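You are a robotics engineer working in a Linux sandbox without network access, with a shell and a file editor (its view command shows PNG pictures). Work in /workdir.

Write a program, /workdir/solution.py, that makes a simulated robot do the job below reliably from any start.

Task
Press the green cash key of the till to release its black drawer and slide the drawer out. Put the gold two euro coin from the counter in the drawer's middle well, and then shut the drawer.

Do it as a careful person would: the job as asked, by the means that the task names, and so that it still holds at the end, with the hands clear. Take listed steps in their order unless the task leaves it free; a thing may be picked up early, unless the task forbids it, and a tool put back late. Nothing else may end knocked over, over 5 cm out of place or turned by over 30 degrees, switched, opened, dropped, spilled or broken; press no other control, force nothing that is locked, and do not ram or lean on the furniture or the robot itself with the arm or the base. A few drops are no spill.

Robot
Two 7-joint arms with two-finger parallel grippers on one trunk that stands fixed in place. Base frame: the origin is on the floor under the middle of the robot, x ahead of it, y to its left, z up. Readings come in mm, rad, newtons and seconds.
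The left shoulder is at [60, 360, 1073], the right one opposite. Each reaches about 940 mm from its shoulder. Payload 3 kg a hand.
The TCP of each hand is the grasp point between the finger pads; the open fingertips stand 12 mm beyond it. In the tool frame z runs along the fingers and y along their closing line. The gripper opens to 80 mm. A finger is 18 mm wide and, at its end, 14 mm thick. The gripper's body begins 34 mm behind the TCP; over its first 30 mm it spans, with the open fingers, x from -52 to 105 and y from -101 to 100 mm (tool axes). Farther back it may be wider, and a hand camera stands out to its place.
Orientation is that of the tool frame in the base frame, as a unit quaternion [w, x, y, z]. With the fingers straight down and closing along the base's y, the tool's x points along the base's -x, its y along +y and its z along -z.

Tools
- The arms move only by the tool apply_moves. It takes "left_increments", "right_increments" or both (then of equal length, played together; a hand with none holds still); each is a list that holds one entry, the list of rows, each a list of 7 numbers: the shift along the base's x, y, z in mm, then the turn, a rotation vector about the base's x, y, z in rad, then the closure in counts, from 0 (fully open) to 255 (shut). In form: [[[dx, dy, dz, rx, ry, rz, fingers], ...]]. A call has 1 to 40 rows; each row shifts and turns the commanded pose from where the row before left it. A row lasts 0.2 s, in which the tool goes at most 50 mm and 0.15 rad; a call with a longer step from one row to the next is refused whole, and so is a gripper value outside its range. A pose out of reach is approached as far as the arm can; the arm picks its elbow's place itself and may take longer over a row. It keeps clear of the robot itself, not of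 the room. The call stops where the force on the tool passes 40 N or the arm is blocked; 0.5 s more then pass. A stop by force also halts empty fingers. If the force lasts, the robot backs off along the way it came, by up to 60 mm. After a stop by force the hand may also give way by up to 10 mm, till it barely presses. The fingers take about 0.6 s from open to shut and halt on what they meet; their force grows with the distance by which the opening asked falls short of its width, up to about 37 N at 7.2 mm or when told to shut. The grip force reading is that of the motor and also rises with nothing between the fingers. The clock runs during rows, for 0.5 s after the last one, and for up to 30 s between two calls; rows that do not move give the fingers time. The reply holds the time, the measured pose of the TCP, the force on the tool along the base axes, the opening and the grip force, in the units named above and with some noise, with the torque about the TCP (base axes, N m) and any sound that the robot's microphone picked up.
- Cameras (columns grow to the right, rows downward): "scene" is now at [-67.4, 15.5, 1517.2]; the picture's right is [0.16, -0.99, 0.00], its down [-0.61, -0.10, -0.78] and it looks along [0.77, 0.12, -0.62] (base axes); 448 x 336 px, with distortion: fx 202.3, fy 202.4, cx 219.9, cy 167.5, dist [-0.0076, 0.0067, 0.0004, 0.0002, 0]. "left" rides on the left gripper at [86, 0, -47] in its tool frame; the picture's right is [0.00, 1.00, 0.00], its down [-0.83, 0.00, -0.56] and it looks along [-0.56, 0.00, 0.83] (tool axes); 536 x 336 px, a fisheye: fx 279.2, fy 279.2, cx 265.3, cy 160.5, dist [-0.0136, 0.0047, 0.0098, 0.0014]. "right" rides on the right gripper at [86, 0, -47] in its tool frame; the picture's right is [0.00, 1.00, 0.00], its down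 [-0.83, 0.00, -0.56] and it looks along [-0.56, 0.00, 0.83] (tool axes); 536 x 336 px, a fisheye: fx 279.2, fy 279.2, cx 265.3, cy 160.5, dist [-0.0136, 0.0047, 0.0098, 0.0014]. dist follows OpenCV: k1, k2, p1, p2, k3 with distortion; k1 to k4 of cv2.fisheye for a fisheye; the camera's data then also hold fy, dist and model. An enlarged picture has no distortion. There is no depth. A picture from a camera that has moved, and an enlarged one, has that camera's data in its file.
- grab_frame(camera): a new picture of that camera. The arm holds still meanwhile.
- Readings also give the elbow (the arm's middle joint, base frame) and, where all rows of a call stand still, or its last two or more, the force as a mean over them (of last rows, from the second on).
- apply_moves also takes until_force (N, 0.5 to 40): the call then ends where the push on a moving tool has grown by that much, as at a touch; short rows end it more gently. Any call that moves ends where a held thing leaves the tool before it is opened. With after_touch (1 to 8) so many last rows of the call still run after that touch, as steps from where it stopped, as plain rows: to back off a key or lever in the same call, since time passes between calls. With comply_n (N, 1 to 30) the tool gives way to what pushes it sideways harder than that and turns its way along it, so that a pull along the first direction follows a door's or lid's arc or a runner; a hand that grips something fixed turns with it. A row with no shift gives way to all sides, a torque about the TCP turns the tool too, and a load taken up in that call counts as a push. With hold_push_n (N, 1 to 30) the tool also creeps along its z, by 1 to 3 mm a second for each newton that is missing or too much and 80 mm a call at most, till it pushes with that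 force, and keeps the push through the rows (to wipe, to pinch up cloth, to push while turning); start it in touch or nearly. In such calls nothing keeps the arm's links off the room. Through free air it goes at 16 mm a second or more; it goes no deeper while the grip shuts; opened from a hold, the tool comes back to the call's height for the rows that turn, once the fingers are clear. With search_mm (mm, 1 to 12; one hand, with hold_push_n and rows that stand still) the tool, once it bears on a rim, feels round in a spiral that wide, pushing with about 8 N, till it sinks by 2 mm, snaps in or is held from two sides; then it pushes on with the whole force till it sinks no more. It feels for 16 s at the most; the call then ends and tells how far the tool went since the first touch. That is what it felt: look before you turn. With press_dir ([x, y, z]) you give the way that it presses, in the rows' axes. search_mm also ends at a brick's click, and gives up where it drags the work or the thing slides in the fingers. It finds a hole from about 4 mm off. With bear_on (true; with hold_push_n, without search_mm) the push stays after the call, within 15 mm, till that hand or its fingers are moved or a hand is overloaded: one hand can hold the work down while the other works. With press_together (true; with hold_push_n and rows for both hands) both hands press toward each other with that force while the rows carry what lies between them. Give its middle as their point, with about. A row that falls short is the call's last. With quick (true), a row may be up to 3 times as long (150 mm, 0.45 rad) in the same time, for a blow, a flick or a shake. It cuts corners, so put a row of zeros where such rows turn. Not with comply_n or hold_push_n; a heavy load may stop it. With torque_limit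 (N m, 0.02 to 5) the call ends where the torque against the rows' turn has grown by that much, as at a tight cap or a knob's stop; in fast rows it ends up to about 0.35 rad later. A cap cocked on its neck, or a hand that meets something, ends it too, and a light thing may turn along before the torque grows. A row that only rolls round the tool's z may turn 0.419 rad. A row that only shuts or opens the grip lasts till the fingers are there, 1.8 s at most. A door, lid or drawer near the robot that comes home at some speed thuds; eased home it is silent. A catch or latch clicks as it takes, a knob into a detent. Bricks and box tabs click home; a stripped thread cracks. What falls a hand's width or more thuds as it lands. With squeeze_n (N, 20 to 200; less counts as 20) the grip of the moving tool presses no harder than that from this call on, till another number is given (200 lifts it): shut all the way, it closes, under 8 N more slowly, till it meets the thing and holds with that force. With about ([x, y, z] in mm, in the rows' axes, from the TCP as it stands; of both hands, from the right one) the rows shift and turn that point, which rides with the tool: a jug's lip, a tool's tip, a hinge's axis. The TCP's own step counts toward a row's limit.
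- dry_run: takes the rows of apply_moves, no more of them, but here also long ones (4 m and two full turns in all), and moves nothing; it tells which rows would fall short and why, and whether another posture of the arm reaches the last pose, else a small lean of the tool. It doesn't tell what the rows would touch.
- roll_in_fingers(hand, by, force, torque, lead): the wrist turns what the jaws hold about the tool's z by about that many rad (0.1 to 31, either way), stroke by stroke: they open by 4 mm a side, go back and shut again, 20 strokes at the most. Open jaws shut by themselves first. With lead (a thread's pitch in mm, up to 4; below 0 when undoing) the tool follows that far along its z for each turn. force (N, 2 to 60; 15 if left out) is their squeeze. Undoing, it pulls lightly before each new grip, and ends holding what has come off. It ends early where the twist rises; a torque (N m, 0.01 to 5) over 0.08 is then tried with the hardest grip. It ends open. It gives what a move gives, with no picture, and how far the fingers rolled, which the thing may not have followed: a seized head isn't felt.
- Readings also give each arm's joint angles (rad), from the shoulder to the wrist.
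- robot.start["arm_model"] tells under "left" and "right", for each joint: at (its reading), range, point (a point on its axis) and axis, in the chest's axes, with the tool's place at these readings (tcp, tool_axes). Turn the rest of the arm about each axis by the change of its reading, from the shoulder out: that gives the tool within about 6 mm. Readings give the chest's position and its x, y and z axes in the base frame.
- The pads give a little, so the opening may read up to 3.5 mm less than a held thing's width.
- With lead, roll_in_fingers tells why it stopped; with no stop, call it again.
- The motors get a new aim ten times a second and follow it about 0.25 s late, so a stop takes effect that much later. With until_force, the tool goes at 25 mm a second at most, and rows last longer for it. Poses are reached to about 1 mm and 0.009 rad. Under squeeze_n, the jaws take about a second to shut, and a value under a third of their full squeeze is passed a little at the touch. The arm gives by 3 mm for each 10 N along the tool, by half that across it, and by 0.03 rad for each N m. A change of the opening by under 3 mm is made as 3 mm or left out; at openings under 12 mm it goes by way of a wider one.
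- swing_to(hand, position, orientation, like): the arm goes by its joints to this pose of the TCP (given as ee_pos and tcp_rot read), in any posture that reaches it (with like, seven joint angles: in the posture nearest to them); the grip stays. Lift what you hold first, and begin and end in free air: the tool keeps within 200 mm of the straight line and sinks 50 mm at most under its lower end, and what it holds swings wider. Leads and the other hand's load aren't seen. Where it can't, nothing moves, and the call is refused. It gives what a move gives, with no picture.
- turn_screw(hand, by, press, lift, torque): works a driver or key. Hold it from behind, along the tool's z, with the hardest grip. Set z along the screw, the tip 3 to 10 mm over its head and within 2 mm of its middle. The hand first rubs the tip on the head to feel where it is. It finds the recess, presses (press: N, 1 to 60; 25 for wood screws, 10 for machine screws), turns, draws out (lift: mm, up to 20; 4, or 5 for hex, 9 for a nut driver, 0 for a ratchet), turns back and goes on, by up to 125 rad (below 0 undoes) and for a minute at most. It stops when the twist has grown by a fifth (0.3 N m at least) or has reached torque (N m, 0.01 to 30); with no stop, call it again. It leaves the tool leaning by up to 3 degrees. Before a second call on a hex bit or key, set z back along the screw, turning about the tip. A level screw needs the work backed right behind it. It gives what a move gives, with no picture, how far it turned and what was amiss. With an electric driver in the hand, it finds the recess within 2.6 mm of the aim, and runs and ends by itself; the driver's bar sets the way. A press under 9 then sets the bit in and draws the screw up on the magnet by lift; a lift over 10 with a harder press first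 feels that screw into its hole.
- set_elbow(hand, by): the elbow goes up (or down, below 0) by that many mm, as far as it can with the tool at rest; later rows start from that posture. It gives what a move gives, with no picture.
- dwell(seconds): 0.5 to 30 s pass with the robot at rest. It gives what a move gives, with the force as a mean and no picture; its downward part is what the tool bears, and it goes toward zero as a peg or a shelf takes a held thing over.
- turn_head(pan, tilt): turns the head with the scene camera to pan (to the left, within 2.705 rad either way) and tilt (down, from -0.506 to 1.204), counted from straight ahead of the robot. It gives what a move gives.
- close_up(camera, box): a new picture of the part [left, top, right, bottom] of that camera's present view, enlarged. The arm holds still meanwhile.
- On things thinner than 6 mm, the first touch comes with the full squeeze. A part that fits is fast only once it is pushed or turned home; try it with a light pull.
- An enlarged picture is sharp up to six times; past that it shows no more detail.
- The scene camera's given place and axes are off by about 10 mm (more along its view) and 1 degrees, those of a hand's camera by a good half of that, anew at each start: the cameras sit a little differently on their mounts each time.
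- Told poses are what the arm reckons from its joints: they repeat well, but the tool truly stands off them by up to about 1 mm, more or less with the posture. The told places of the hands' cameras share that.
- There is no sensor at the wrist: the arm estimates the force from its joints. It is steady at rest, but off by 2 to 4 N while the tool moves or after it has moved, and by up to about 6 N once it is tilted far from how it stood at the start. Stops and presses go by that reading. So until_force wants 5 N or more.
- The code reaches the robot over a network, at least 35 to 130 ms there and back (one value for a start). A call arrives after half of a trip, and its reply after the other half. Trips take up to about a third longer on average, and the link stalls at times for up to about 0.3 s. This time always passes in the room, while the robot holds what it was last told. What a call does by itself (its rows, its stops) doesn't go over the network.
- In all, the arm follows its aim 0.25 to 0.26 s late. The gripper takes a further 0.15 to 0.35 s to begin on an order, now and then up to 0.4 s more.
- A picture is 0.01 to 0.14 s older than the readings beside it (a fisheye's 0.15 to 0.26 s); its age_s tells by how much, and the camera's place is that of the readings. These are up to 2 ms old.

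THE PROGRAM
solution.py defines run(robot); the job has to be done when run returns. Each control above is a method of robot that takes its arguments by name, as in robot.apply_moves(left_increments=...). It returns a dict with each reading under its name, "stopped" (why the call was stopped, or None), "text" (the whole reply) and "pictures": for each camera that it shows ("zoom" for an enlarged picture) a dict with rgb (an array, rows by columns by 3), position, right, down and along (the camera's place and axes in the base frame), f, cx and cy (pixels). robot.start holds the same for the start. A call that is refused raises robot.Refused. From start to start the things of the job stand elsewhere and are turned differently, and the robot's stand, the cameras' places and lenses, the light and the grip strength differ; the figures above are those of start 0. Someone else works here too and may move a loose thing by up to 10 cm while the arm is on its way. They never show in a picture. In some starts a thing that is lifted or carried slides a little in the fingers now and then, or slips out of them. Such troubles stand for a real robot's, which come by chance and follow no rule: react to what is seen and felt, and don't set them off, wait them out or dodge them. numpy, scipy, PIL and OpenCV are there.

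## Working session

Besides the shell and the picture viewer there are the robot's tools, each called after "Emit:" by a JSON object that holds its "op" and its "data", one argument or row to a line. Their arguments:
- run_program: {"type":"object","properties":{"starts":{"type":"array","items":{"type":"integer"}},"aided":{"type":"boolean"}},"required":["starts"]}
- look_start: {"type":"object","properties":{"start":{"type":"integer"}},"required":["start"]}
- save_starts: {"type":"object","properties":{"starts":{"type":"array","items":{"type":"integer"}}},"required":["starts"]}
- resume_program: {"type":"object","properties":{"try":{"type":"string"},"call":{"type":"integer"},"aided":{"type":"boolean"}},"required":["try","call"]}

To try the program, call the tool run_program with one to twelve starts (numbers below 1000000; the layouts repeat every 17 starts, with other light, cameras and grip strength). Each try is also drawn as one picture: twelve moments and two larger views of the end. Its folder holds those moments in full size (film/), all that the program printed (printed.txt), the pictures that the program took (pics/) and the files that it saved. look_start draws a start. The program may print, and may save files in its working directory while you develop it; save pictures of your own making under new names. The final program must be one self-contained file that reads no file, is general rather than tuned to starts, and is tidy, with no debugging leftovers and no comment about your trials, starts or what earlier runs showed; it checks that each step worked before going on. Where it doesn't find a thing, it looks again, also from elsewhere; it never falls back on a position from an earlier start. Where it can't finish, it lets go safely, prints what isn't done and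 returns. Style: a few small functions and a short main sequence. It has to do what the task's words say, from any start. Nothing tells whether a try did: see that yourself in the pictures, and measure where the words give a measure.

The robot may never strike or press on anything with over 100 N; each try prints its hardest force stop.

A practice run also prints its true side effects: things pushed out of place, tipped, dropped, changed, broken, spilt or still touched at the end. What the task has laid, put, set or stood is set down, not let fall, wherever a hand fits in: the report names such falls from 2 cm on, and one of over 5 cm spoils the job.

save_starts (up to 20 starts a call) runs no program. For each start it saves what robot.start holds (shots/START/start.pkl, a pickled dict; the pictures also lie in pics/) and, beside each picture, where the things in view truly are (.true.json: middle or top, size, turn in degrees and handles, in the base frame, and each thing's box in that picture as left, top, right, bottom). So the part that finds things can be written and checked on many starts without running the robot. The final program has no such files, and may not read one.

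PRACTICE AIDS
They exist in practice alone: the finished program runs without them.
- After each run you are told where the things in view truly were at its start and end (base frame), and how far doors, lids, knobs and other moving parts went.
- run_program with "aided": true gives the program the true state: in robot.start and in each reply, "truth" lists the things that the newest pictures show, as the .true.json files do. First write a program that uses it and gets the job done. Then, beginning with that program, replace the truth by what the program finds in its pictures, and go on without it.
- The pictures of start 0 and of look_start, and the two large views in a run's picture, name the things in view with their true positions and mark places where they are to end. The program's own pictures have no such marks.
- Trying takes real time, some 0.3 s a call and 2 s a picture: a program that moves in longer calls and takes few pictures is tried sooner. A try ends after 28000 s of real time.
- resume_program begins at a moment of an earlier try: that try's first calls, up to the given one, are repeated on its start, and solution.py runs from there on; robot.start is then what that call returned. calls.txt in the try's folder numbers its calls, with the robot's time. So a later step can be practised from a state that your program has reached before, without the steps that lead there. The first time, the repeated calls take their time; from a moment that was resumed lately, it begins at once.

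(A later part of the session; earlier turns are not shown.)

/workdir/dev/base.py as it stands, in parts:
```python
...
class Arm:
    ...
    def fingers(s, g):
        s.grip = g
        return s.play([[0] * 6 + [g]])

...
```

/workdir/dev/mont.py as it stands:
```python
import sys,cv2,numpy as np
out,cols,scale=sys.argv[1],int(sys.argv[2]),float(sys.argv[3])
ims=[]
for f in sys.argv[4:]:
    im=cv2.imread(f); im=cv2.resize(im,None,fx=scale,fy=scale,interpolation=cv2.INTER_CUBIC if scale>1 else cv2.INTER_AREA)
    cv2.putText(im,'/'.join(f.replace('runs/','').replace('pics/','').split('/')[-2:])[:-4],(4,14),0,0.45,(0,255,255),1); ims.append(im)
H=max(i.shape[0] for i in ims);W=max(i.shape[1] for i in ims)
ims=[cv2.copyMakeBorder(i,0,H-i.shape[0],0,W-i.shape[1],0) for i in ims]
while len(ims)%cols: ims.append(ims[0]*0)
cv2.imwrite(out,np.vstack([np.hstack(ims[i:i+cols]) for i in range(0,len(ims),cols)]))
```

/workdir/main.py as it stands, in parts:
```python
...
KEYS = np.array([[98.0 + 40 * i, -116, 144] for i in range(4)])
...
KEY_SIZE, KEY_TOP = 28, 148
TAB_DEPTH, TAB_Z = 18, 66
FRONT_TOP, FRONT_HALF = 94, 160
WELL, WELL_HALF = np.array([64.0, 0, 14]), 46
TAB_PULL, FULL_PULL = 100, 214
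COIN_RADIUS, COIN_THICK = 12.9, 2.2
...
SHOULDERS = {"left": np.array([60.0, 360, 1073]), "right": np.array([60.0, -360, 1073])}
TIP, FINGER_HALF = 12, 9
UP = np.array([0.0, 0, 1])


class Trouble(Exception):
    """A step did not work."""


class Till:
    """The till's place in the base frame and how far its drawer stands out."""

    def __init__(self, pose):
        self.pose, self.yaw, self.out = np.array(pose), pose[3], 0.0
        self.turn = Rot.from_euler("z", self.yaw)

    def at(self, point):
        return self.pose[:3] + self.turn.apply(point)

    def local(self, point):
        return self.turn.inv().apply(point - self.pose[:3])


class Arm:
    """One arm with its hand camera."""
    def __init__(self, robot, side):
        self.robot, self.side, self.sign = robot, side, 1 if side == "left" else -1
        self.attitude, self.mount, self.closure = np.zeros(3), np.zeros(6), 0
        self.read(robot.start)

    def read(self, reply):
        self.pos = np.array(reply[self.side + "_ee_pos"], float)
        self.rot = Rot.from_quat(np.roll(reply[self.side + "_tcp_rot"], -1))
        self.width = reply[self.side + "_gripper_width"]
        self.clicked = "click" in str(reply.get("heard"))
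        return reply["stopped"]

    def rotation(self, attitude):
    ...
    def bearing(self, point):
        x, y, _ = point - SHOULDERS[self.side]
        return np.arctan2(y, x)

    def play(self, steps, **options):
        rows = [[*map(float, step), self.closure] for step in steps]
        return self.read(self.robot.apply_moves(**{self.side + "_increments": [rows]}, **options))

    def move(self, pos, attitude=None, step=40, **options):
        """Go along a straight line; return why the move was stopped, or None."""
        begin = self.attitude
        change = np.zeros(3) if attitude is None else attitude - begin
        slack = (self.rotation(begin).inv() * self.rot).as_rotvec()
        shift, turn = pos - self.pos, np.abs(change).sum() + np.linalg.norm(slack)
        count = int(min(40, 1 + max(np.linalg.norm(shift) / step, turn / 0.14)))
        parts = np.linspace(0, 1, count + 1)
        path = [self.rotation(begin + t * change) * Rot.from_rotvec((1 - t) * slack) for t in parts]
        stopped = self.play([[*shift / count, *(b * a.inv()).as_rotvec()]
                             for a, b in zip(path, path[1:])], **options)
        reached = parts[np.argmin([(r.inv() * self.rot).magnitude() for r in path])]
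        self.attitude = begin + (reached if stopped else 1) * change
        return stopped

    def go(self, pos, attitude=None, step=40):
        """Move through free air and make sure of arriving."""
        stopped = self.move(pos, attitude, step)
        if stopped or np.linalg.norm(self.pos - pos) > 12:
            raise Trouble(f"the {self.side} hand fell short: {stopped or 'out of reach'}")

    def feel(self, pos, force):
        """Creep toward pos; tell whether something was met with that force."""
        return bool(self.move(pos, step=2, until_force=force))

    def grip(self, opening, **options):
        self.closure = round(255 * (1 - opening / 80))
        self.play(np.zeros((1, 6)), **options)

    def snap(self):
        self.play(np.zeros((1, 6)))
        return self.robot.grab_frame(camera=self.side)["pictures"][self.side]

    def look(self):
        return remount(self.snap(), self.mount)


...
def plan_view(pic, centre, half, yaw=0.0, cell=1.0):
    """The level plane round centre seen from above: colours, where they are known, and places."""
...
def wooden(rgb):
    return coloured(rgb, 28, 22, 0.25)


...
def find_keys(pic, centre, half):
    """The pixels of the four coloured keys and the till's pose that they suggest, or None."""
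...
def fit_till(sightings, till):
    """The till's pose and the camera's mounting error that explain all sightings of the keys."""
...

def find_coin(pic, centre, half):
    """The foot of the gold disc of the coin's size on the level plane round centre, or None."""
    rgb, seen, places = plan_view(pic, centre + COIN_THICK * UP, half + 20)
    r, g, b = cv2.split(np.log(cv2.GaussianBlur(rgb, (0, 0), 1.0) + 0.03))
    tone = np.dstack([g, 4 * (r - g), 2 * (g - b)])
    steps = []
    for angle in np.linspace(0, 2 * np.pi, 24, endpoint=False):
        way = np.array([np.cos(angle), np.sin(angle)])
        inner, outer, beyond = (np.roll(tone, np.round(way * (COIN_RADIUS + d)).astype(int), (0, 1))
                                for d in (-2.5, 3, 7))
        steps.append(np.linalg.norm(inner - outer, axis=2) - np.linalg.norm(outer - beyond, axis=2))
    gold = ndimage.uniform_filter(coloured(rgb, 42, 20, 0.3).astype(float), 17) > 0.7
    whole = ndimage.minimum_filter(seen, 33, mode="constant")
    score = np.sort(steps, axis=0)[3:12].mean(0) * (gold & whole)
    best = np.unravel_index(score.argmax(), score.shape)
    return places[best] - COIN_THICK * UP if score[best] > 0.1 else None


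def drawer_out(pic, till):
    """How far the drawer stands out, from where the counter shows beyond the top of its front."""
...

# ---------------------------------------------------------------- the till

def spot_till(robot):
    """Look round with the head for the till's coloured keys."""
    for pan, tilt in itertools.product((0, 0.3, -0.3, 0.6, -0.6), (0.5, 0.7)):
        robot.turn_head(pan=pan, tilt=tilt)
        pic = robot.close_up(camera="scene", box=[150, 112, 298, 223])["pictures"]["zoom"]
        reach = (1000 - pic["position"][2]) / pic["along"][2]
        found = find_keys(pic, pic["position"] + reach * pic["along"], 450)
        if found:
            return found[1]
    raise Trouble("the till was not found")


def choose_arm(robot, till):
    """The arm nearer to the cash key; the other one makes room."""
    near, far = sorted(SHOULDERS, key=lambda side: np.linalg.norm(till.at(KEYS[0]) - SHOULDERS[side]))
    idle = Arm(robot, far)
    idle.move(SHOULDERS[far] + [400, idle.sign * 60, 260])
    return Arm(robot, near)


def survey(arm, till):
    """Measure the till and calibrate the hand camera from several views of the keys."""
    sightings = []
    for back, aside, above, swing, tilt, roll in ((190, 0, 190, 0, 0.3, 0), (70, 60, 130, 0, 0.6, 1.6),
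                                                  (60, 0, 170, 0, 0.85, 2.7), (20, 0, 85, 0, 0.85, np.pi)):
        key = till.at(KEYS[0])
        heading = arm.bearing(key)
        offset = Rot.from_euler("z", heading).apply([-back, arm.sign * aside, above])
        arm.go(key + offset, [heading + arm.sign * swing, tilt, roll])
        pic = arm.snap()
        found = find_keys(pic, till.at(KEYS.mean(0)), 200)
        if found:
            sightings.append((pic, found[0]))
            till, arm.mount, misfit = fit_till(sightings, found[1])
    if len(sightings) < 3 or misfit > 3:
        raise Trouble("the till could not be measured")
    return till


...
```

```bash
cd /workdir; P=runs/007_start0; sed 's/ q \[.*//' $P/log.txt | cut -c1-170; python3 dev/mont.py pics/a.png 4 0.85 $(ls $P/pics/*.png | tail -n +4)
```

```text
> spot_till
= find_keys [[218.6, 183.4], [216.8, 172.8], [215.4, 162.1], [213.6, 152.3]] Till(key=[865.8 -12.6 996. ] tab=[749.9  95.5 918. ] yaw=0.0703) (0.1s)
= spot_till Till(key=[865.8 -12.6 996. ] tab=[749.9  95.5 918. ] yaw=0.0703) (0.1s)
> choose_arm
     3.1 l n=6 [-276.4  343.   480.8] w 79.9 F [-0.4, 0.7, -2.0]   
= choose_arm <<run_path>.Arm object at 0x7efdf81d9310> (0.0s)
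> survey
     5.1 r n=7 [ -81.8 -178.4  334.1] w 79.9 F [-0.7, 0.4, -0.9]   
     5.9 r n=1 [ -81.6 -178.5  333.6] w 79.9 F [0.7, -0.2, -1.6]   
= find_keys [[255.1, 185.3], [246.7, 199.5], [238.8, 212.8], [232.2, 223.6]] Till(key=[ 875.7  -21.7 1012.9] tab=[760.4  87.  934.9] yaw=0.0650) (0.1s)
= fit_till Till(key=[ 875.8  -21.3 1011.9] tab=[760.6  87.5 933.9] yaw=0.0644) [-0.0, -0.0, -0.0, -0.001, -0.0, -0.0] 0.46141822009090927 (0.0s)
     9.5 r n=14 [  50.8 -194.3  274.5] w 79.9 F [-1.0, 0.0, -0.7]   
    10.3 r n=1 [  50.8 -194.8  274.4] w 79.9 F [-0.1, -0.4, 0.9]   
= find_keys [[265.4, 164.8], [231.8, 141.0], [202.3, 118.7], [176.7, 99.6]] Till(key=[ 891.3  -17.5 1012.2] tab=[773.7  88.8 934.2] yaw=0.0856) (0.1s)
= fit_till Till(key=[ 886.9  -11.2 1006.3] tab=[771.2  97.1 928.3] yaw=0.0690) [1.888, 5.046, 4.88, -0.006, -0.011, -0.006] 0.6026138697364547 (0.0s)
    13.1 r n=10 [  42.  -136.6  313.8] w 79.9 F [0.2, -0.5, -0.4]   
    13.9 r n=1 [  41.9 -136.7  313.9] w 79.9 F [0.2, -0.5, -0.5]   
= find_keys [[297.1, 185.8], [296.7, 144.6], [296.6, 106.1], [295.8, 71.7]] Till(key=[ 886.2   -6.6 1011.5] tab=[769.9 101.  933.5] yaw=0.0746) (0.1s)
= fit_till Till(key=[890.3  -7.9 996.3] tab=[774.8 100.7 918.3] yaw=0.0666) [4.403, 0.86, 15.067, -0.008, -0.009, -0.006] 0.5850925497757664 (0.0s)
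    15.4 r n=4 [  79.  -122.2  230.1] w 79.9 F [-0.6, 0.0, -0.9]   
    16.2 r n=1 [  79.2 -121.9  229.1] w 79.9 F [-0.6, 0.3, -0.1]   
= find_keys [[256.2, 242.6], [277.6, 179.8], [297.5, 121.5], [313.2, 73.0]] Till(key=[ 883.1   -4.7 1011.4] tab=[766.7 102.9 933.4] yaw=0.0748) (0.1s)
= fit_till Till(key=[890.1  -8.  996.2] tab=[774.6 100.6 918.2] yaw=0.0665) [5.222, -0.078, 16.233, -0.005, -0.006, -0.007] 0.632863382044952 (0.0s)
= survey Till(key=[890.1  -8.  996.2] tab=[774.6 100.6 918.2] yaw=0.0665) (0.4s)
> open_drawer
> press_cash_key
    17.8 r n=1 [  79.4 -121.8  229.3] w 0.0 F [-0.6, 0.3, -0.1]   
    18.6 r n=1 [  75.1 -117.6  222.5] w 0.0 F [1.4, 0.1, 0.3]   
    19.7 r n=3 [  94.8 -116.1  175.5] w 0.0 F [0.1, -0.4, 0.9]   
    23.2 r n=13 [  94.5 -117.6  156.7] w 0.0 F [0.4, 1.0, 2.3] {'until_force': 8} click stopped in row 13 (right hand): the force on the tool changed by as much as was as
    24.2 r n=2 [  85.6 -117.6  221.8] w 0.0 F [1.1, 0.9, -1.4]   
> pull_tab
    28.2 r n=16 [-61.2   0.5 230.5] w 0.0 F [0.0, 0.5, 1.3]   
    29.4 r n=1 [-61.    0.2 230.4] w 20.1 F [0.4, 0.2, 1.0]   
    30.8 r n=4 [-49.4   0.2  91.5] w 20.1 F [-0.2, -0.7, -0.2]   
    32.1 r n=4 [-36.5  -0.5  70.3] w 20.1 F [0.1, 0.3, 0.2]   
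    34.8 r n=11 [-21.8   0.9  71.3] w 20.1 F [0.3, 0.1, -0.9] {'until_force': 6}  stopped in row 10 (right hand): the force on the tool changed by as much as was asked; t
    35.8 r n=1 [-23.3   0.9  69.1] w 9.2 F [-1.4, -0.6, -0.3]   stopped in row 1 (right hand): the force on the tool passed its limit at 40 N (the reading
    37.9 r n=7 [-32.6   1.1  68.9] w 9.2 F [6.3, 2.2, 0.5] {'until_force': 26}  
    40.9 r n=12 [-124.2    0.4   69.2] w 9.2 F [1.6, -3.1, 0.3]   
    41.9 r n=1 [-125.6    1.3   69. ] w 22.1 F [0.1, 0.5, -0.2]   
    42.9 r n=2 [-149.8    0.5   81.3] w 22.1 F [0.5, 0.3, 0.5]   
    44.3 r n=4 [-149.7    0.8  230.8] w 22.1 F [1.4, 2.6, -2.0]   
> measure_drawer
    47.9 r n=15 [-131.1   21.1  214.4] w 22.1 F [1.3, 0.8, 0.0]   
    48.7 r n=1 [-131.    20.9  214.5] w 22.1 F [0.8, -0.1, 0.1]   
= drawer_out 100.00000000000001 (0.0s)
= measure_drawer 100.00000000000001 (0.0s)
> hook_drawer
    49.8 r n=1 [-131.    20.9  214.5] w 0.0 F [0.8, 0.0, 0.1]   
    51.2 r n=3 [-67.8  -0.4 143.5] w 0.0 F [-0.4, 0.1, 0.7]   
    52.6 r n=4 [-68.2   0.2  92.4] w 0.0 F [0.0, -0.7, -0.1]   
    56.4 r n=16 [-193.5   -0.1   90.4] w 0.0 F [1.4, -0.2, -1.1]   
    57.6 r n=3 [-178.9    0.1  143.7] w 0.0 F [-0.5, -0.6, -0.2]   
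> measure_drawer
    58.8 r n=3 [-243.7   20.4  215.1] w 0.0 F [-0.6, 0.6, -1.7]   
    59.6 r n=1 [-244.2   20.3  215.3] w 0.0 F [-0.4, 0.1, -0.2]   
= drawer_out 215.00000000000009 (0.0s)
= measure_drawer 215.00000000000009 (0.0s)
> pick_coin
    61.3 r n=5 [-430.1    0.3  219.6] w 0.0 F [1.0, -0.2, 1.0]   
    62.5 r n=1 [-429.8    0.   219.4] w 44.2 F [-0.2, -0.4, -0.8]   
    63.3 r n=1 [-429.8    0.   219.5] w 44.2 F [-0.2, -0.5, -0.8]   
= find_coin [365.5, 51.7, 852.2] (0.2s)
    65.0 r n=4 [-421.7  -21.7   90.5] w 44.2 F [0.6, 2.8, 0.6]   
    65.8 r n=1 [-421.8  -21.7   90.4] w 44.2 F [1.0, 2.7, 0.1]   
= find_coin [365.5, 50.7, 852.2] (0.0s)
    66.9 r n=2 [-421.8  -22.5   35.1] w 44.2 F [1.1, -0.1, -0.8]   
    67.7 r n=1 [-422.   -22.6   35. ] w 44.2 F [1.1, -0.3, -1.2]   
= find_coin [365.5, 50.7, 852.2] (0.0s)
    68.8 r n=2 [-421.   -23.    19.7] w 44.2 F [1.0, 0.9, -1.9]   
    70.7 r n=8 [-421.8  -22.8   10.2] w 44.2 F [1.1, -1.0, 0.8] {'until_force': 6}  stopped in row 7 (right hand): the force on the tool changed by as much as was asked; 
    72.6 r n=1 [-421.8  -22.7   10.1] w 23.8 F [1.2, -1.0, 0.6]   
    74.2 r n=5 [-421.7  -22.7   30.5] w 23.8 F [0.5, 0.7, -1.1]   
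> place_coin
    76.1 r n=6 [-421.2  -22.8  130.4] w 23.8 F [0.7, 0.5, -1.7]   
    79.7 r n=15 [-141.8    1.   132. ] w 23.8 F [1.4, -0.9, -0.8]   
    80.4 r n=1 [-142.1    1.1  131.7] w 23.8 F [1.7, 0.2, -1.2]   
    81.9 r n=4 [-140.5   -0.4   74. ] w 23.8 F [1.0, 0.4, -0.2]   
    88.4 r n=29 [-140.3    0.2   24.6] w 24.1 F [-1.5, 0.6, 0.6] {'until_force': 6}  stopped in row 29 (right hand): the force on the tool changed by as much as was asked
    89.4 r n=1 [-140.3    0.2   24.7] w 36.0 F [-1.2, 0.2, 0.3]   
    91.6 r n=8 [-141.8   -0.4  131.7] w 36.0 F [0.3, 1.2, -0.6]   
    92.4 r n=1 [-141.9   -0.4  131.5] w 36.0 F [0.2, 1.3, -0.5]   
= find_coin [644.9, 91.9, 866.2] (0.0s)
    93.8 r n=3 [-140.9    0.2  173.8] w 36.0 F [0.0, 0.0, -1.1]   
    94.5 r n=1 [-140.8    0.2  174.2] w 36.0 F [0.2, -1.4, -1.1]   
= find_coin [644.9, 91.9, 866.2] (0.0s)
> shut_drawer
    96.0 r n=4 [-254.7  -77.1  174.6] w 36.0 F [1.2, 1.4, -0.6]   
    97.2 r n=1 [-254.2  -77.8  174.9] w 0.0 F [1.6, 0.5, 0.0]   
    98.8 r n=5 [-254.   -78.2   70.1] w 0.0 F [0.2, 0.6, -1.0]   
   104.5 r n=25 [-28.8 -77.7  69.5] w 0.0 F [0.1, 0.0, -1.8]  click 
   107.6 r n=14 [-12.5 -77.9  70.6] w 0.0 F [0.3, 1.6, -1.5] {'until_force': 15}  stopped in row 12 (right hand): the force on the tool changed by as much as was asked; t
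   108.8 r n=3 [-54.6 -78.5  69.1] w 0.0 F [0.9, 0.6, -0.3]   
   110.1 r n=3 [-54.1 -78.5 175.3] w 0.0 F [0.0, 0.5, 0.3]   
> measure_drawer
   111.3 r n=3 [-29.   20.3 214.9] w 0.0 F [-0.1, -0.1, 0.4]   
   112.1 r n=1 [-29.5  20.8 213.8] w 0.0 F [0.6, 0.2, 0.7]   
= drawer_out -0.9999999999998944 (0.0s)
= measure_drawer -0.9999999999998944 (0.0s)
```

View /workdir/pics/a.png

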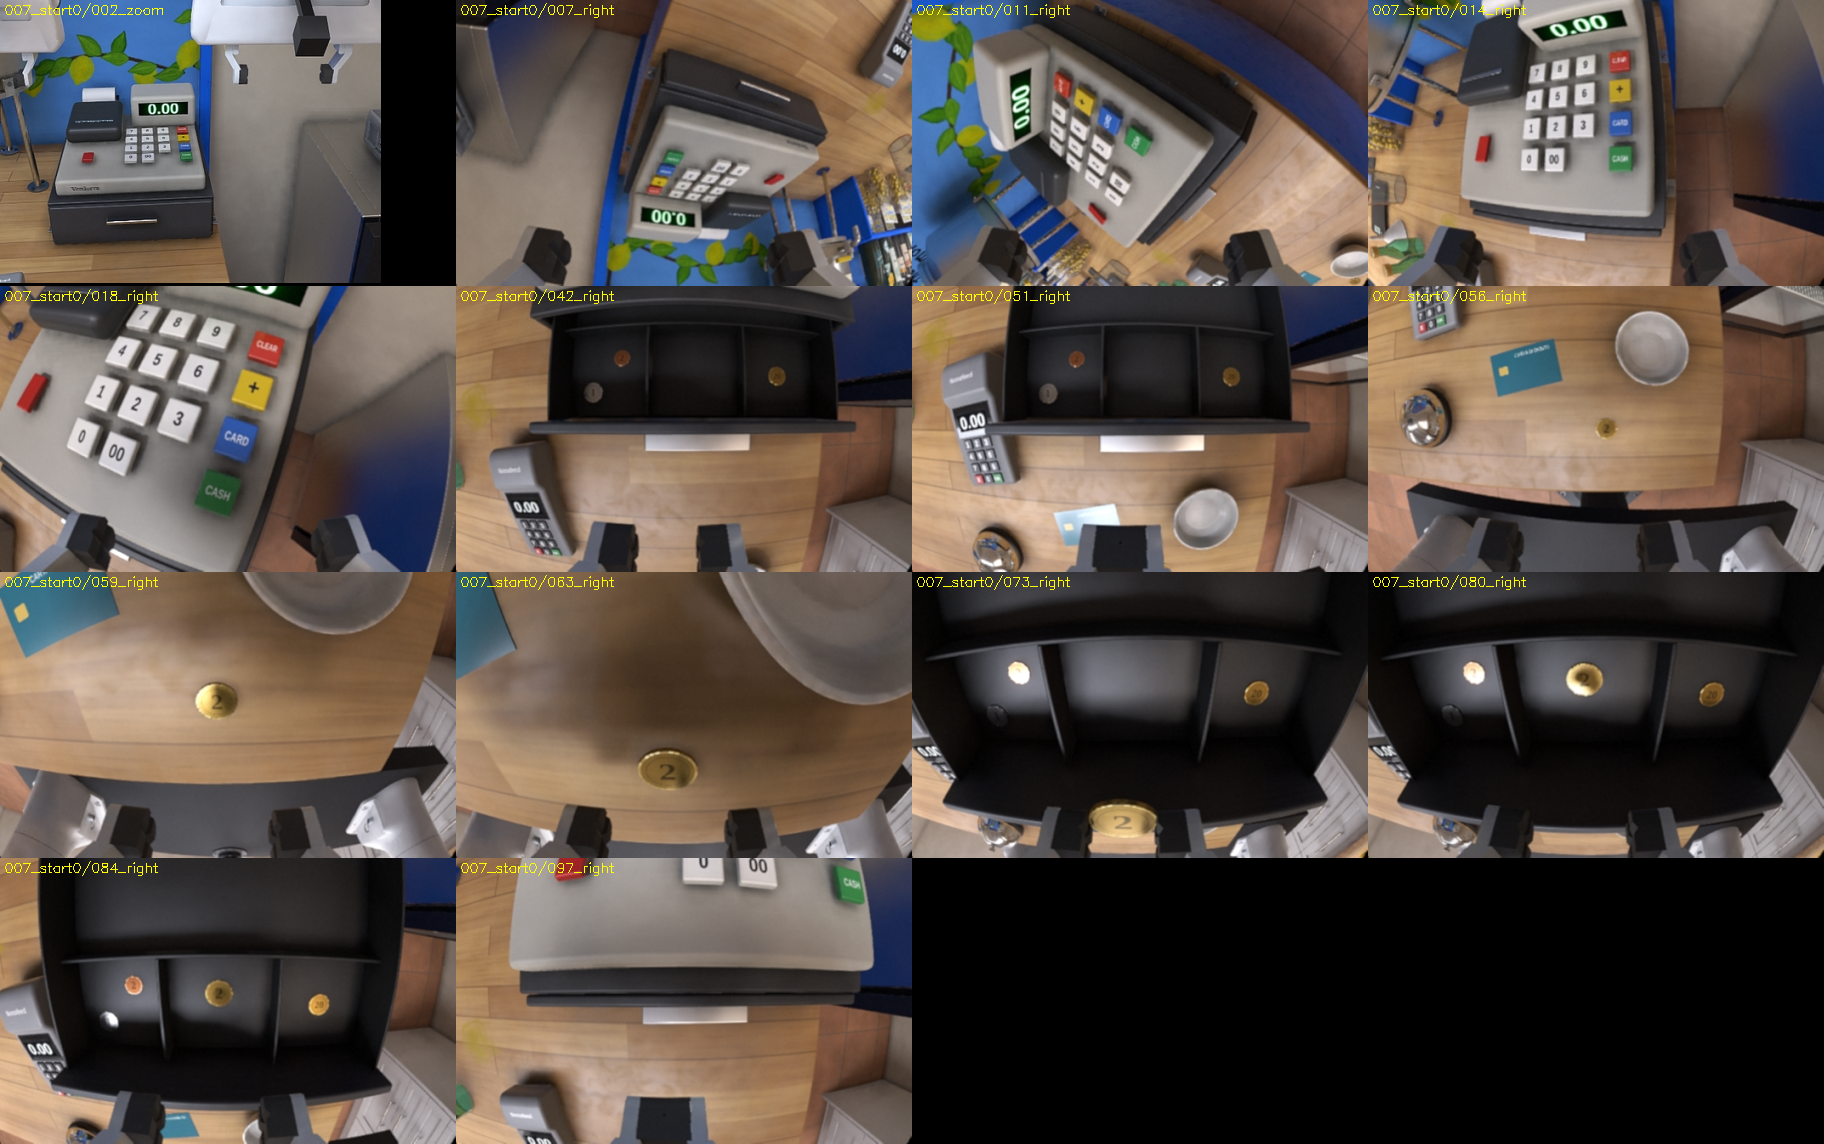

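```bash
cd /workdir; grep -n " 98.8 s" runs/007_start0/calls.txt; cat main.py > solution.py; cat >> solution.py <<'E'

def run(robot):
    arm = Arm(robot, 'right'); arm.closure = 255; arm.attitude = np.array([0.0665, 0.6, np.pi])
    d = np.array([np.cos(.07), np.sin(.07), 0])
    for s in [120, 70] + [5] * 12:
        arm.move(arm.pos + d * s, step=9 if s > 10 else 1, **({} if s > 10 else dict(until_force=15)))
        T = {t['name']: t for t in robot.grab_frame(camera='right')['truth']}
        c = np.array(T['two euro coin']['centre']) - T['cash drawer']['centre']
        print(round(785 - 14.2 + 5.4 - arm.pos[0], 1), T['cash drawer']['now'], c, arm.clicked)
E
```

```text
72:72 98.8 s apply_moves
```

Emit:
{"op": "resume_program", "data": {
  "try": "007_start0",
  "call": 72,
  "aided": true
}}

```text
start 0: the program ran to its end; ended at 126 s after 28 calls; force stops 1, the hardest at 40 N; side effects: none; picture: runs/008_start0/film.png
truly, at the start (base frame, mm): cash key middle [891.0, -8.0, 994.0], slid to -0.0 (shut 0.0, open 4.0); cash drawer middle [905.0, 109.0, 884.0], slid to 0.0 (shut 0.0, open 220.0); two euro coin middle [366.0, 51.0, 851.0], turned -86.0 degrees; screw cap middle [568.0, 516.0, 1010.0], turned -86.0 degrees; drum tap middle [910.0, 425.0, 1160.0], turned to 0.0 degrees (shut 0.0, open 90.0); card reader five key middle [523.0, 297.0, 881.0], slid to -0.0 (shut 0.0, open 2.0); card reader enter key middle [494.0, 274.0, 875.0], slid to -0.0 (shut 0.0, open 2.0); card reader middle [563.0, 305.0, 876.0], turned -78.0 degrees; card reader cancel key middle [488.0, 306.0, 875.0], slid to -0.0 (shut 0.0, open 2.0)
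truly, at the end (base frame, mm): cash key middle [891.0, -8.0, 994.0], slid to -0.0 (shut 0.0, open 4.0); cash drawer middle [905.0, 109.0, 884.0], slid to -0.0 (shut 0.0, open 220.0); two euro coin middle [875.0, 108.0, 865.0], turned -87.0 degrees; double zero key middle [885.0, 72.0, 994.0], slid to -0.0 (shut 0.0, open 4.0); zero key middle [883.0, 108.0, 994.0], slid to -0.0 (shut 0.0, open 4.0); three key middle [928.0, 39.0, 994.0], slid to -0.0 (shut 0.0, open 4.0); two key middle [925.0, 75.0, 994.0], slid to -0.0 (shut 0.0, open 4.0); card key middle [931.0, -5.0, 994.0], slid to -0.0 (shut 0.0, open 4.0); one key middle [923.0, 111.0, 994.0], slid to -0.0 (shut 0.0, open 4.0); six key middle [968.0, 42.0, 994.0], slid to -0.0 (shut 0.0, open 4.0); five key middle [965.0, 78.0, 994.0], slid to -0.0 (shut 0.0, open 4.0); plus key middle [971.0, -2.0, 994.0], slid to -0.0 (shut 0.0, open 4.0); four key middle [963.0, 113.0, 994.0], slid to -0.0 (shut 0.0, open 4.0); till power switch middle [892.0, 199.0, 992.0], turned to -8.0 degrees (shut 8.0, open -8.0); nine key middle [1008.0, 44.0, 994.0], slid to -0.0 (shut 0.0, open 4.0); eight key middle [1005.0, 80.0, 994.0], slid to -0.0 (shut 0.0, open 4.0)
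truly, parts that move: cash key slides from 0 (shut) to 4 (open) mm: -0 at the start, -0 to 3.8 on the way, -0 at the end; cash drawer slides from 0 (shut) to 220 (open) mm: 0 at the start, 0 to 215.7 on the way, -0 at the end; drum tap turns from 0 (shut) to 90 (open) degrees: 0 at the start, 0 to 0 on the way, 0 at the end; card reader five key slides from 0 (shut) to 2 (open) mm: -0 at the start, -0 to -0 on the way, -0 at the end; card reader enter key slides from 0 (shut) to 2 (open) mm: -0 at the start, -0 to -0 on the way, -0 at the end; card reader cancel key slides from 0 (shut) to 2 (open) mm: -0 at the start, -0 to -0 on the way, -0 at the end; double zero key slides from 0 (shut) to 4 (open) mm: -0 at the start, -0 to -0 on the way, -0 at the end; card key slides from 0 (shut) to 4 (open) mm: -0 at the start, -0 to -0 on the way, -0 at the end
119.8 120.9 [-45.  -3. -19.] False
49.5 50.7 [-45.  -3. -19.] False
45.0 45.6 [-45.  -2. -19.] False
39.8 40.8 [-45.  -2. -19.] False
34.4 35.7 [-45.  -3. -19.] False
30.2 31.2 [-46.  -2. -19.] False
25.3 26.2 [-46.  -2. -19.] False
19.9 20.8 [-45.  -3. -19.] False
15.1 -0.0 [-30.  -1. -19.] True
10.1 -0.0 [-30.  -1. -19.] False
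4.6 -0.0 [-30.  -1. -19.] False
-0.3 -0.0 [-30.  -1. -19.] False
-0.8 -0.0 [-30.  -1. -19.] False
-0.8 -0.0 [-30.  -1. -19.] False
```

```bash
cd /workdir; python3 - <<'E'
s=open('main.py').read()
head=s[:s.index('# ---------------------------------------------------------------- the till')]
head=head.replace('''TIP, FINGER_HALF = 12, 9
''','''TIP, FINGER_HALF = 12, 9
HAND_OUTLINE = np.array([[x, side * y, 0] for x, y in ((110, 25), (35, 105), (-55, 105)) for side in (1, -1)])
EASY_REACH = 925
''')
head=head.replace('''class Till:''','''class Slipped(Trouble):
    """The coin left the fingers."""


class Till:''')
head=head.replace('''        self.attitude, self.mount, self.closure = np.zeros(3), np.zeros(6), 0
''','''        self.attitude, self.mount = np.zeros(3), np.zeros(6)
        self.closure, self.has_coin = 0, False
''')
head=head.replace('''        return reply["stopped"]
''','''        if self.has_coin and self.width < COIN_RADIUS:
            self.has_coin = False
            raise Slipped("the coin slipped out of the fingers")
        return reply["stopped"]
''')
head=head.replace('''    def play(self''','''    def distance(self, point):
        return np.linalg.norm((point - SHOULDERS[self.side])[:2])

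    def play(self''')
head=head.replace('''        stopped = self.play([[*shift / count, *(b * a.inv()).as_rotvec()]
                             for a, b in zip(path, path[1:])], **options)
        reached = parts[np.argmin([(r.inv() * self.rot).magnitude() for r in path])]
        self.attitude = begin + (reached if stopped else 1) * change
        return stopped
''','''        self.attitude = begin + change
        return self.play([[*shift / count, *(b * a.inv()).as_rotvec()]
                          for a, b in zip(path, path[1:])], **options)
''')
head=head.replace('def find_coin(pic, centre, half):','def find_coin(pic, centre, half, ignore=None):')
head=head.replace('''    score = np.sort''','''    if ignore:
        whole &= ~ignore(places)
    score = np.sort''')
head=head.replace('''        return self.turn.inv().apply(point - self.pose[:3])
''','''        return (point - self.pose[:3]) @ self.turn.as_matrix()

    def covers(self, points, margin=0):
        """Which points lie, seen from above, within the outline of the till and its drawer."""
        x, y, _ = np.moveaxis(self.local(points), -1, 0)
        return (x > -self.out - margin) & (np.abs(y) < FRONT_HALF + margin)
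''')
tail='''# ---------------------------------------------------------------- the till

def overviews(robot):
    """Pictures of the room ahead, each with the spot at about key height that it is aimed at."""
    for pan, tilt in itertools.product((0, 0.3, -0.3, 0.6, -0.6), (0.5, 0.7)):
        robot.turn_head(pan=pan, tilt=tilt)
        yield robot.close_up(camera="scene", box=[150, 112, 298, 223])["pictures"]["zoom"]
        if pan == 0:
            for side in SHOULDERS:
                yield robot.grab_frame(camera=side)["pictures"][side]


def spot_till(robot):
    """The till's rough place, from its row of coloured keys."""
    for pic in overviews(robot):
        reach = (1000 - pic["position"][2]) / pic["along"][2]
        found = find_keys(pic, pic["position"] + reach * pic["along"], 450)
        if found:
            return found[1]
    raise Trouble("the till was not found")


def survey(arm, till):
    """Measure the till and calibrate the hand camera from four views of the keys."""
    sightings = []
    for back, aside, above, tilt, roll in KEY_VIEWS:
        key = till.at(KEYS[0])
        heading = arm.bearing(key)
        offset = Rot.from_euler("z", heading).apply([-back, arm.sign * aside, above])
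        arm.move(key + offset, [heading, tilt, roll])
        pic = arm.snap()
        found = find_keys(pic, till.at(KEYS.mean(0)), 200)
        if found:
            sightings.append((pic, found[0]))
            till, arm.mount, misfit = fit_till(sightings, found[1])
            if len(sightings) >= 4 and misfit < 3:
                return till
    raise Trouble("the till could not be measured")


def choose_arm(arms, till):
    """The arm that reaches the cash key best and its measure of the till; the other makes room."""
    arms = sorted(arms, key=lambda arm: arm.distance(till.at(KEYS[0])))
    for arm, idle in (arms, arms[::-1]):
        idle.move(SHOULDERS[idle.side] + [400, idle.sign * 60, 260], [0, 0, 0])
        till = survey(arm, till)
        key = till.at(KEYS[0])
        if arm.distance(key) < max(EASY_REACH, idle.distance(key)):
            break
    return arm, till


def feel_counter(arm, till):
    """Correct the till's height by touching the counter in front of it."""
    attitude = [till.yaw, 0.7, np.pi]
    touch = till.at([-70, 0, 0]) - arm.rotation(attitude).apply([-FINGER_HALF, 0, TIP])
    arm.grip(0)
    arm.go(touch + 200 * UP, attitude)
    arm.go(touch + 14 * UP, step=30)
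    if not arm.feel(touch - 12 * UP, 7) or abs(arm.pos[2] - touch[2]) > 8:
        raise Trouble("the counter is not where it was seen")
    till.pose[2] += arm.pos[2] - touch[2]
    arm.go(touch + 200 * UP)


def press_cash_key(arm, till):
    """Press the green key with the lowest edge of the shut fingertips till it clicks."""
    key = till.at([*KEYS[0, :2], KEY_TOP])
    attitude = [arm.bearing(key), np.interp(arm.distance(key), [880, 940], [0.8, 1.0]), np.pi]
    touch = key - arm.rotation(attitude).apply([-FINGER_HALF, 0, TIP])
    above = touch + till.turn.apply([-20, 0, 60])
    arm.grip(0)
    arm.go(above, attitude)
    for force in (8, 16, 30):
        arm.go(touch + 12 * UP, step=20)
        arm.feel(touch - (8 + force / 2) * UP, force)
        if arm.clicked:
            return arm.go(above)
    raise Trouble("the cash key did not click")


def pull_tab(arm, till):
    """Pinch the drawer's tab, as level as the counter lets the hand lie, and draw it part way."""
    def before_front(gap, lift=0):
        return till.at([-till.out - gap, 0, TAB_Z + 5 + lift])

    arm.go(before_front(60, 160), [till.yaw, np.radians(60), np.pi / 2])
    arm.grip(20)
    arm.go(before_front(50, 20))
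    arm.go(before_front(36), step=8)
    arm.feel(before_front(14), 6)
    arm.grip(0)
    pulled = arm.pos + till.turn.apply([till.out - TAB_PULL, 0, 0])
    if arm.width > 5 and not arm.feel(arm.pos + till.turn.apply([-12, 0, 0]), 26):
        arm.move(pulled, step=8)
    arm.grip(22)
    arm.go(arm.pos + till.turn.apply([-25, 0, 12]), step=15)
    arm.go(arm.pos + 150 * UP)


def hook_drawer(arm, till):
    """Reach behind the front of the part-open drawer and slide it out."""
    arm.grip(0)
    arm.go(till.at([32 - till.out, 0, FRONT_TOP + 50]), [till.yaw, 0.25, np.pi])
    arm.go(till.at([32 - till.out, 0, FRONT_TOP - 3]), step=15)
    arm.move(till.at([20 - FULL_PULL, 0, FRONT_TOP - 3]), step=8)
    arm.go(arm.pos + till.turn.apply([15, 0, 55]), step=20)


def push_drawer(arm, till, out, force=None):
    """Push the drawer's front, beside the tab, in to out; with a force, go on and press it home."""
    attitude = [till.yaw, 0.6, np.pi]
    edge = arm.rotation(attitude).apply([FINGER_HALF, 0, TIP])

    def on_front(distance):
        return till.at([-distance, arm.sign * 78, 65]) - edge

    arm.grip(0)
    arm.go(on_front(till.out + 25) + 105 * UP, attitude)
    arm.go(on_front(till.out + 25), step=25)
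    arm.move(on_front(out), step=9)
    if force:
        arm.feel(on_front(-12), force)
    arm.go(arm.pos + till.turn.apply([-35, 0, 0]), step=20)
    arm.go(arm.pos + 105 * UP)


def measure_drawer(arm, till, expected):
    """Look down on the drawer's front and note how far it stands out."""
    for ahead, aside, tilt in ((-30, 20, 0.55), (0, 60, 0.7), (-10, -20, 0.45)):
        arm.move(till.at([ahead - expected, aside, 215]), [till.yaw, tilt, np.pi])
        out = drawer_out(arm.look(), till)
        if out is not None:
            if abs(out - expected) < 25:
                till.out = out if out > 5 else 0.0
                return
            expected = out
    raise Trouble("the drawer's front is not in sight")


def open_drawer(arm, till):
    """Release the drawer if it is shut, and slide it all the way out."""
    for _ in range(6):
        if till.out == 0:
            press_cash_key(arm, till)
        if till.out < TAB_PULL - 15:
            pull_tab(arm, till)
            measure_drawer(arm, till, TAB_PULL)
        else:
            hook_drawer(arm, till)
            measure_drawer(arm, till, FULL_PULL)
        if till.out > FULL_PULL - 12:
            return
    raise Trouble("the drawer does not come out")


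def shut_drawer(arm, till):
    for force in (10, 20, 30):
        push_drawer(arm, till, 30, force)
        measure_drawer(arm, till, 0)
        if till.out == 0:
            return
    raise Trouble("the drawer does not stay shut")


# ---------------------------------------------------------------- the coin

def coin_in_well(arm, till):
    well = till.at(WELL - [till.out, 0, 0])
    for height, tilt in ((160, 0.3), (190, 0.55)):
        arm.go(well + height * UP, [till.yaw, tilt, np.pi])
        if find_coin(arm.look(), well, WELL_HALF) is not None:
            return True
    return False


def search_counter(arm, till, attempt):
    """The coin's place on the counter and the picture that shows it, or None twice."""
    for x, y in COUNTER_VIEWS:
        shift = (0, 40, -40)[attempt % 3]
        arm.move(till.at([x - 30, y + shift, 220]), [till.yaw, 0.45, np.pi])
        pic = arm.look()
        coin = find_coin(pic, till.at([x, y, 0]), 200, till.covers)
        if coin is not None:
            return coin, pic
    return None, None


def free_attitude(arm, till, coin, pic):
    """An upright attitude with the hand clear of the drawer and bare counter under the fingers."""
    rgb, _, places = plan_view(pic, coin, 60)
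    clutter = (places - coin)[~wooden(rgb)]
    clutter = clutter[np.linalg.norm(clutter, axis=1) > COIN_RADIUS + 4]
    best, choice = np.inf, None
    for roll in np.linspace(0, np.pi, 13):
        rotation = arm.rotation([till.yaw, 0, roll])
        x, y, _ = (clutter @ rotation.as_matrix()).T
        under_fingers = (np.abs(x) < 16) & (np.abs(y) < 52)
        before_camera = (x > 0) & (x < 45) & (np.abs(y) < 15)
        cost = under_fingers.sum() + 0.2 * before_camera.sum() - 10 * roll
        if cost < best and not till.covers(coin + rotation.apply(HAND_OUTLINE), TAB_DEPTH + 4).any():
            best, choice = cost, [till.yaw, 0, roll]
    return choice


def pick_coin(arm, coin, attitude):
    """Pinch the coin by its rim with the fingertips on the counter; tell whether it is held."""
    arm.grip(42)
    for height in (110, 40):
        arm.go(coin + height * UP, attitude)
        seen = find_coin(arm.look(), coin, 12)
        if seen is None:
            return False
        coin = seen
    arm.go(coin + (TIP + 8) * UP, step=10)
    arm.feel(coin + (TIP - 8) * UP, 6)
    if arm.pos[2] - coin[2] < TIP + 4:
        arm.grip(0)
        arm.has_coin = abs(arm.width + 1.5 - 2 * COIN_RADIUS) < 2.5
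    if not arm.has_coin:
        arm.grip(42)
    arm.go(arm.pos + 35 * UP, step=7)
    return arm.has_coin


def lay_coin(arm, till, spot):
    """Carry the coin along the drawer's middle line, high enough for its front, and lay it on spot."""
    attitude, height = [till.yaw, 0, np.pi], FRONT_TOP + TIP + 14
    x, y, _ = till.local(arm.pos)
    arm.go(till.at([x, y, height - 40]), step=15)
    arm.go(till.at([x, 0, height]), attitude, step=20)
    arm.go(till.at([*till.local(spot)[:2], height]), step=25)
    arm.go(spot + (TIP + 10) * UP, step=15)
    for force in (6, 10):
        arm.feel(spot + (TIP - 8) * UP, force)
        if arm.pos[2] - spot[2] < TIP + 4:
            arm.has_coin = False
            return arm.grip(36)
    raise Trouble("the coin cannot be set down")


def rise(arm, till):
    """Lift the hand straight up till the fingertips are above the drawer's front."""
    arm.go(arm.pos + max(0, FRONT_TOP + 40 - till.local(arm.pos)[2]) * UP, step=20)


def stow_coin(arm, till):
    """Bring the coin into the middle well, looking for it anew whenever it gets away."""
    for attempt in range(8):
        coin, pic = search_counter(arm, till, attempt)
        attitude = None if coin is None else free_attitude(arm, till, coin, pic)
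        wide_open = till.out > FULL_PULL - 12
        if attitude is None:
            if wide_open:
                push_drawer(arm, till, TAB_PULL)
                measure_drawer(arm, till, TAB_PULL)
            continue
        spot = WELL + [6 - till.out, 0, 0] if wide_open else [-FULL_PULL - 170, 0, 0]
        try:
            if not pick_coin(arm, coin, attitude):
                rise(arm, till)
                continue
            lay_coin(arm, till, till.at(spot))
        except Slipped as slip:
            print(f"Looking again: {slip}.")
        rise(arm, till)
        if not wide_open:
            open_drawer(arm, till)
        if coin_in_well(arm, till):
            return
    raise Trouble("the coin was not found or could not be held")


def withdraw(arm):
    """Set down a held coin, let go, and take the hand back and up."""
    if arm.has_coin:
        arm.has_coin = False
        arm.feel(arm.pos - 150 * UP, 6)
    if arm.closure == 255 and arm.width > 3:
        arm.grip(arm.width + 12)
    arm.move(arm.pos - arm.rot.apply([0, 0, 60]), step=20)
    arm.move(arm.pos + 80 * UP)


def run(robot):
    arms = [Arm(robot, side) for side in SHOULDERS]
    to_do = {"open the drawer": open_drawer, "put the coin in the middle well": stow_coin,
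             "shut the drawer": shut_drawer}
    arm = None
    try:
        arm, till = choose_arm(arms, spot_till(robot))
        feel_counter(arm, till)
        for name, step in list(to_do.items()):
            step(arm, till)
            del to_do[name]
        print("Done: the coin lies in the middle well and the drawer is shut.")
    except (Trouble, robot.Refused) as trouble:
        print(f"Not done: {', '.join(to_do)} ({trouble}).")
    if arm:
        withdraw(arm)
'''
head=head.replace('''UP = np.array([0.0, 0, 1])
''','''UP = np.array([0.0, 0, 1])

# Where the hand looks from: (back, aside, above, tilt, roll) from the cash key, and (x, y) on the counter.
KEY_VIEWS = [(190, 0, 190, 0.3, 0), (70, 60, 130, 0.6, 1.6), (60, 0, 170, 0.85, 2.7), (20, 0, 85, 0.85, np.pi),
             (110, 0, 130, 1.0, np.pi), (60, 40, 110, 0.7, 2.1), (120, 70, 140, 0.45, 1.0), (150, 0, 150, 0.3, 0.3)]
COUNTER_VIEWS = [(-400, 0), (-280, 0), (-400, 150), (-280, 150), (-400, -120)]
''')
open('main.py','w').write(head+tail)
E
cat main.py dev/trace.py > solution.py; python3 -c "import solution"
```

```text
(no output)
```

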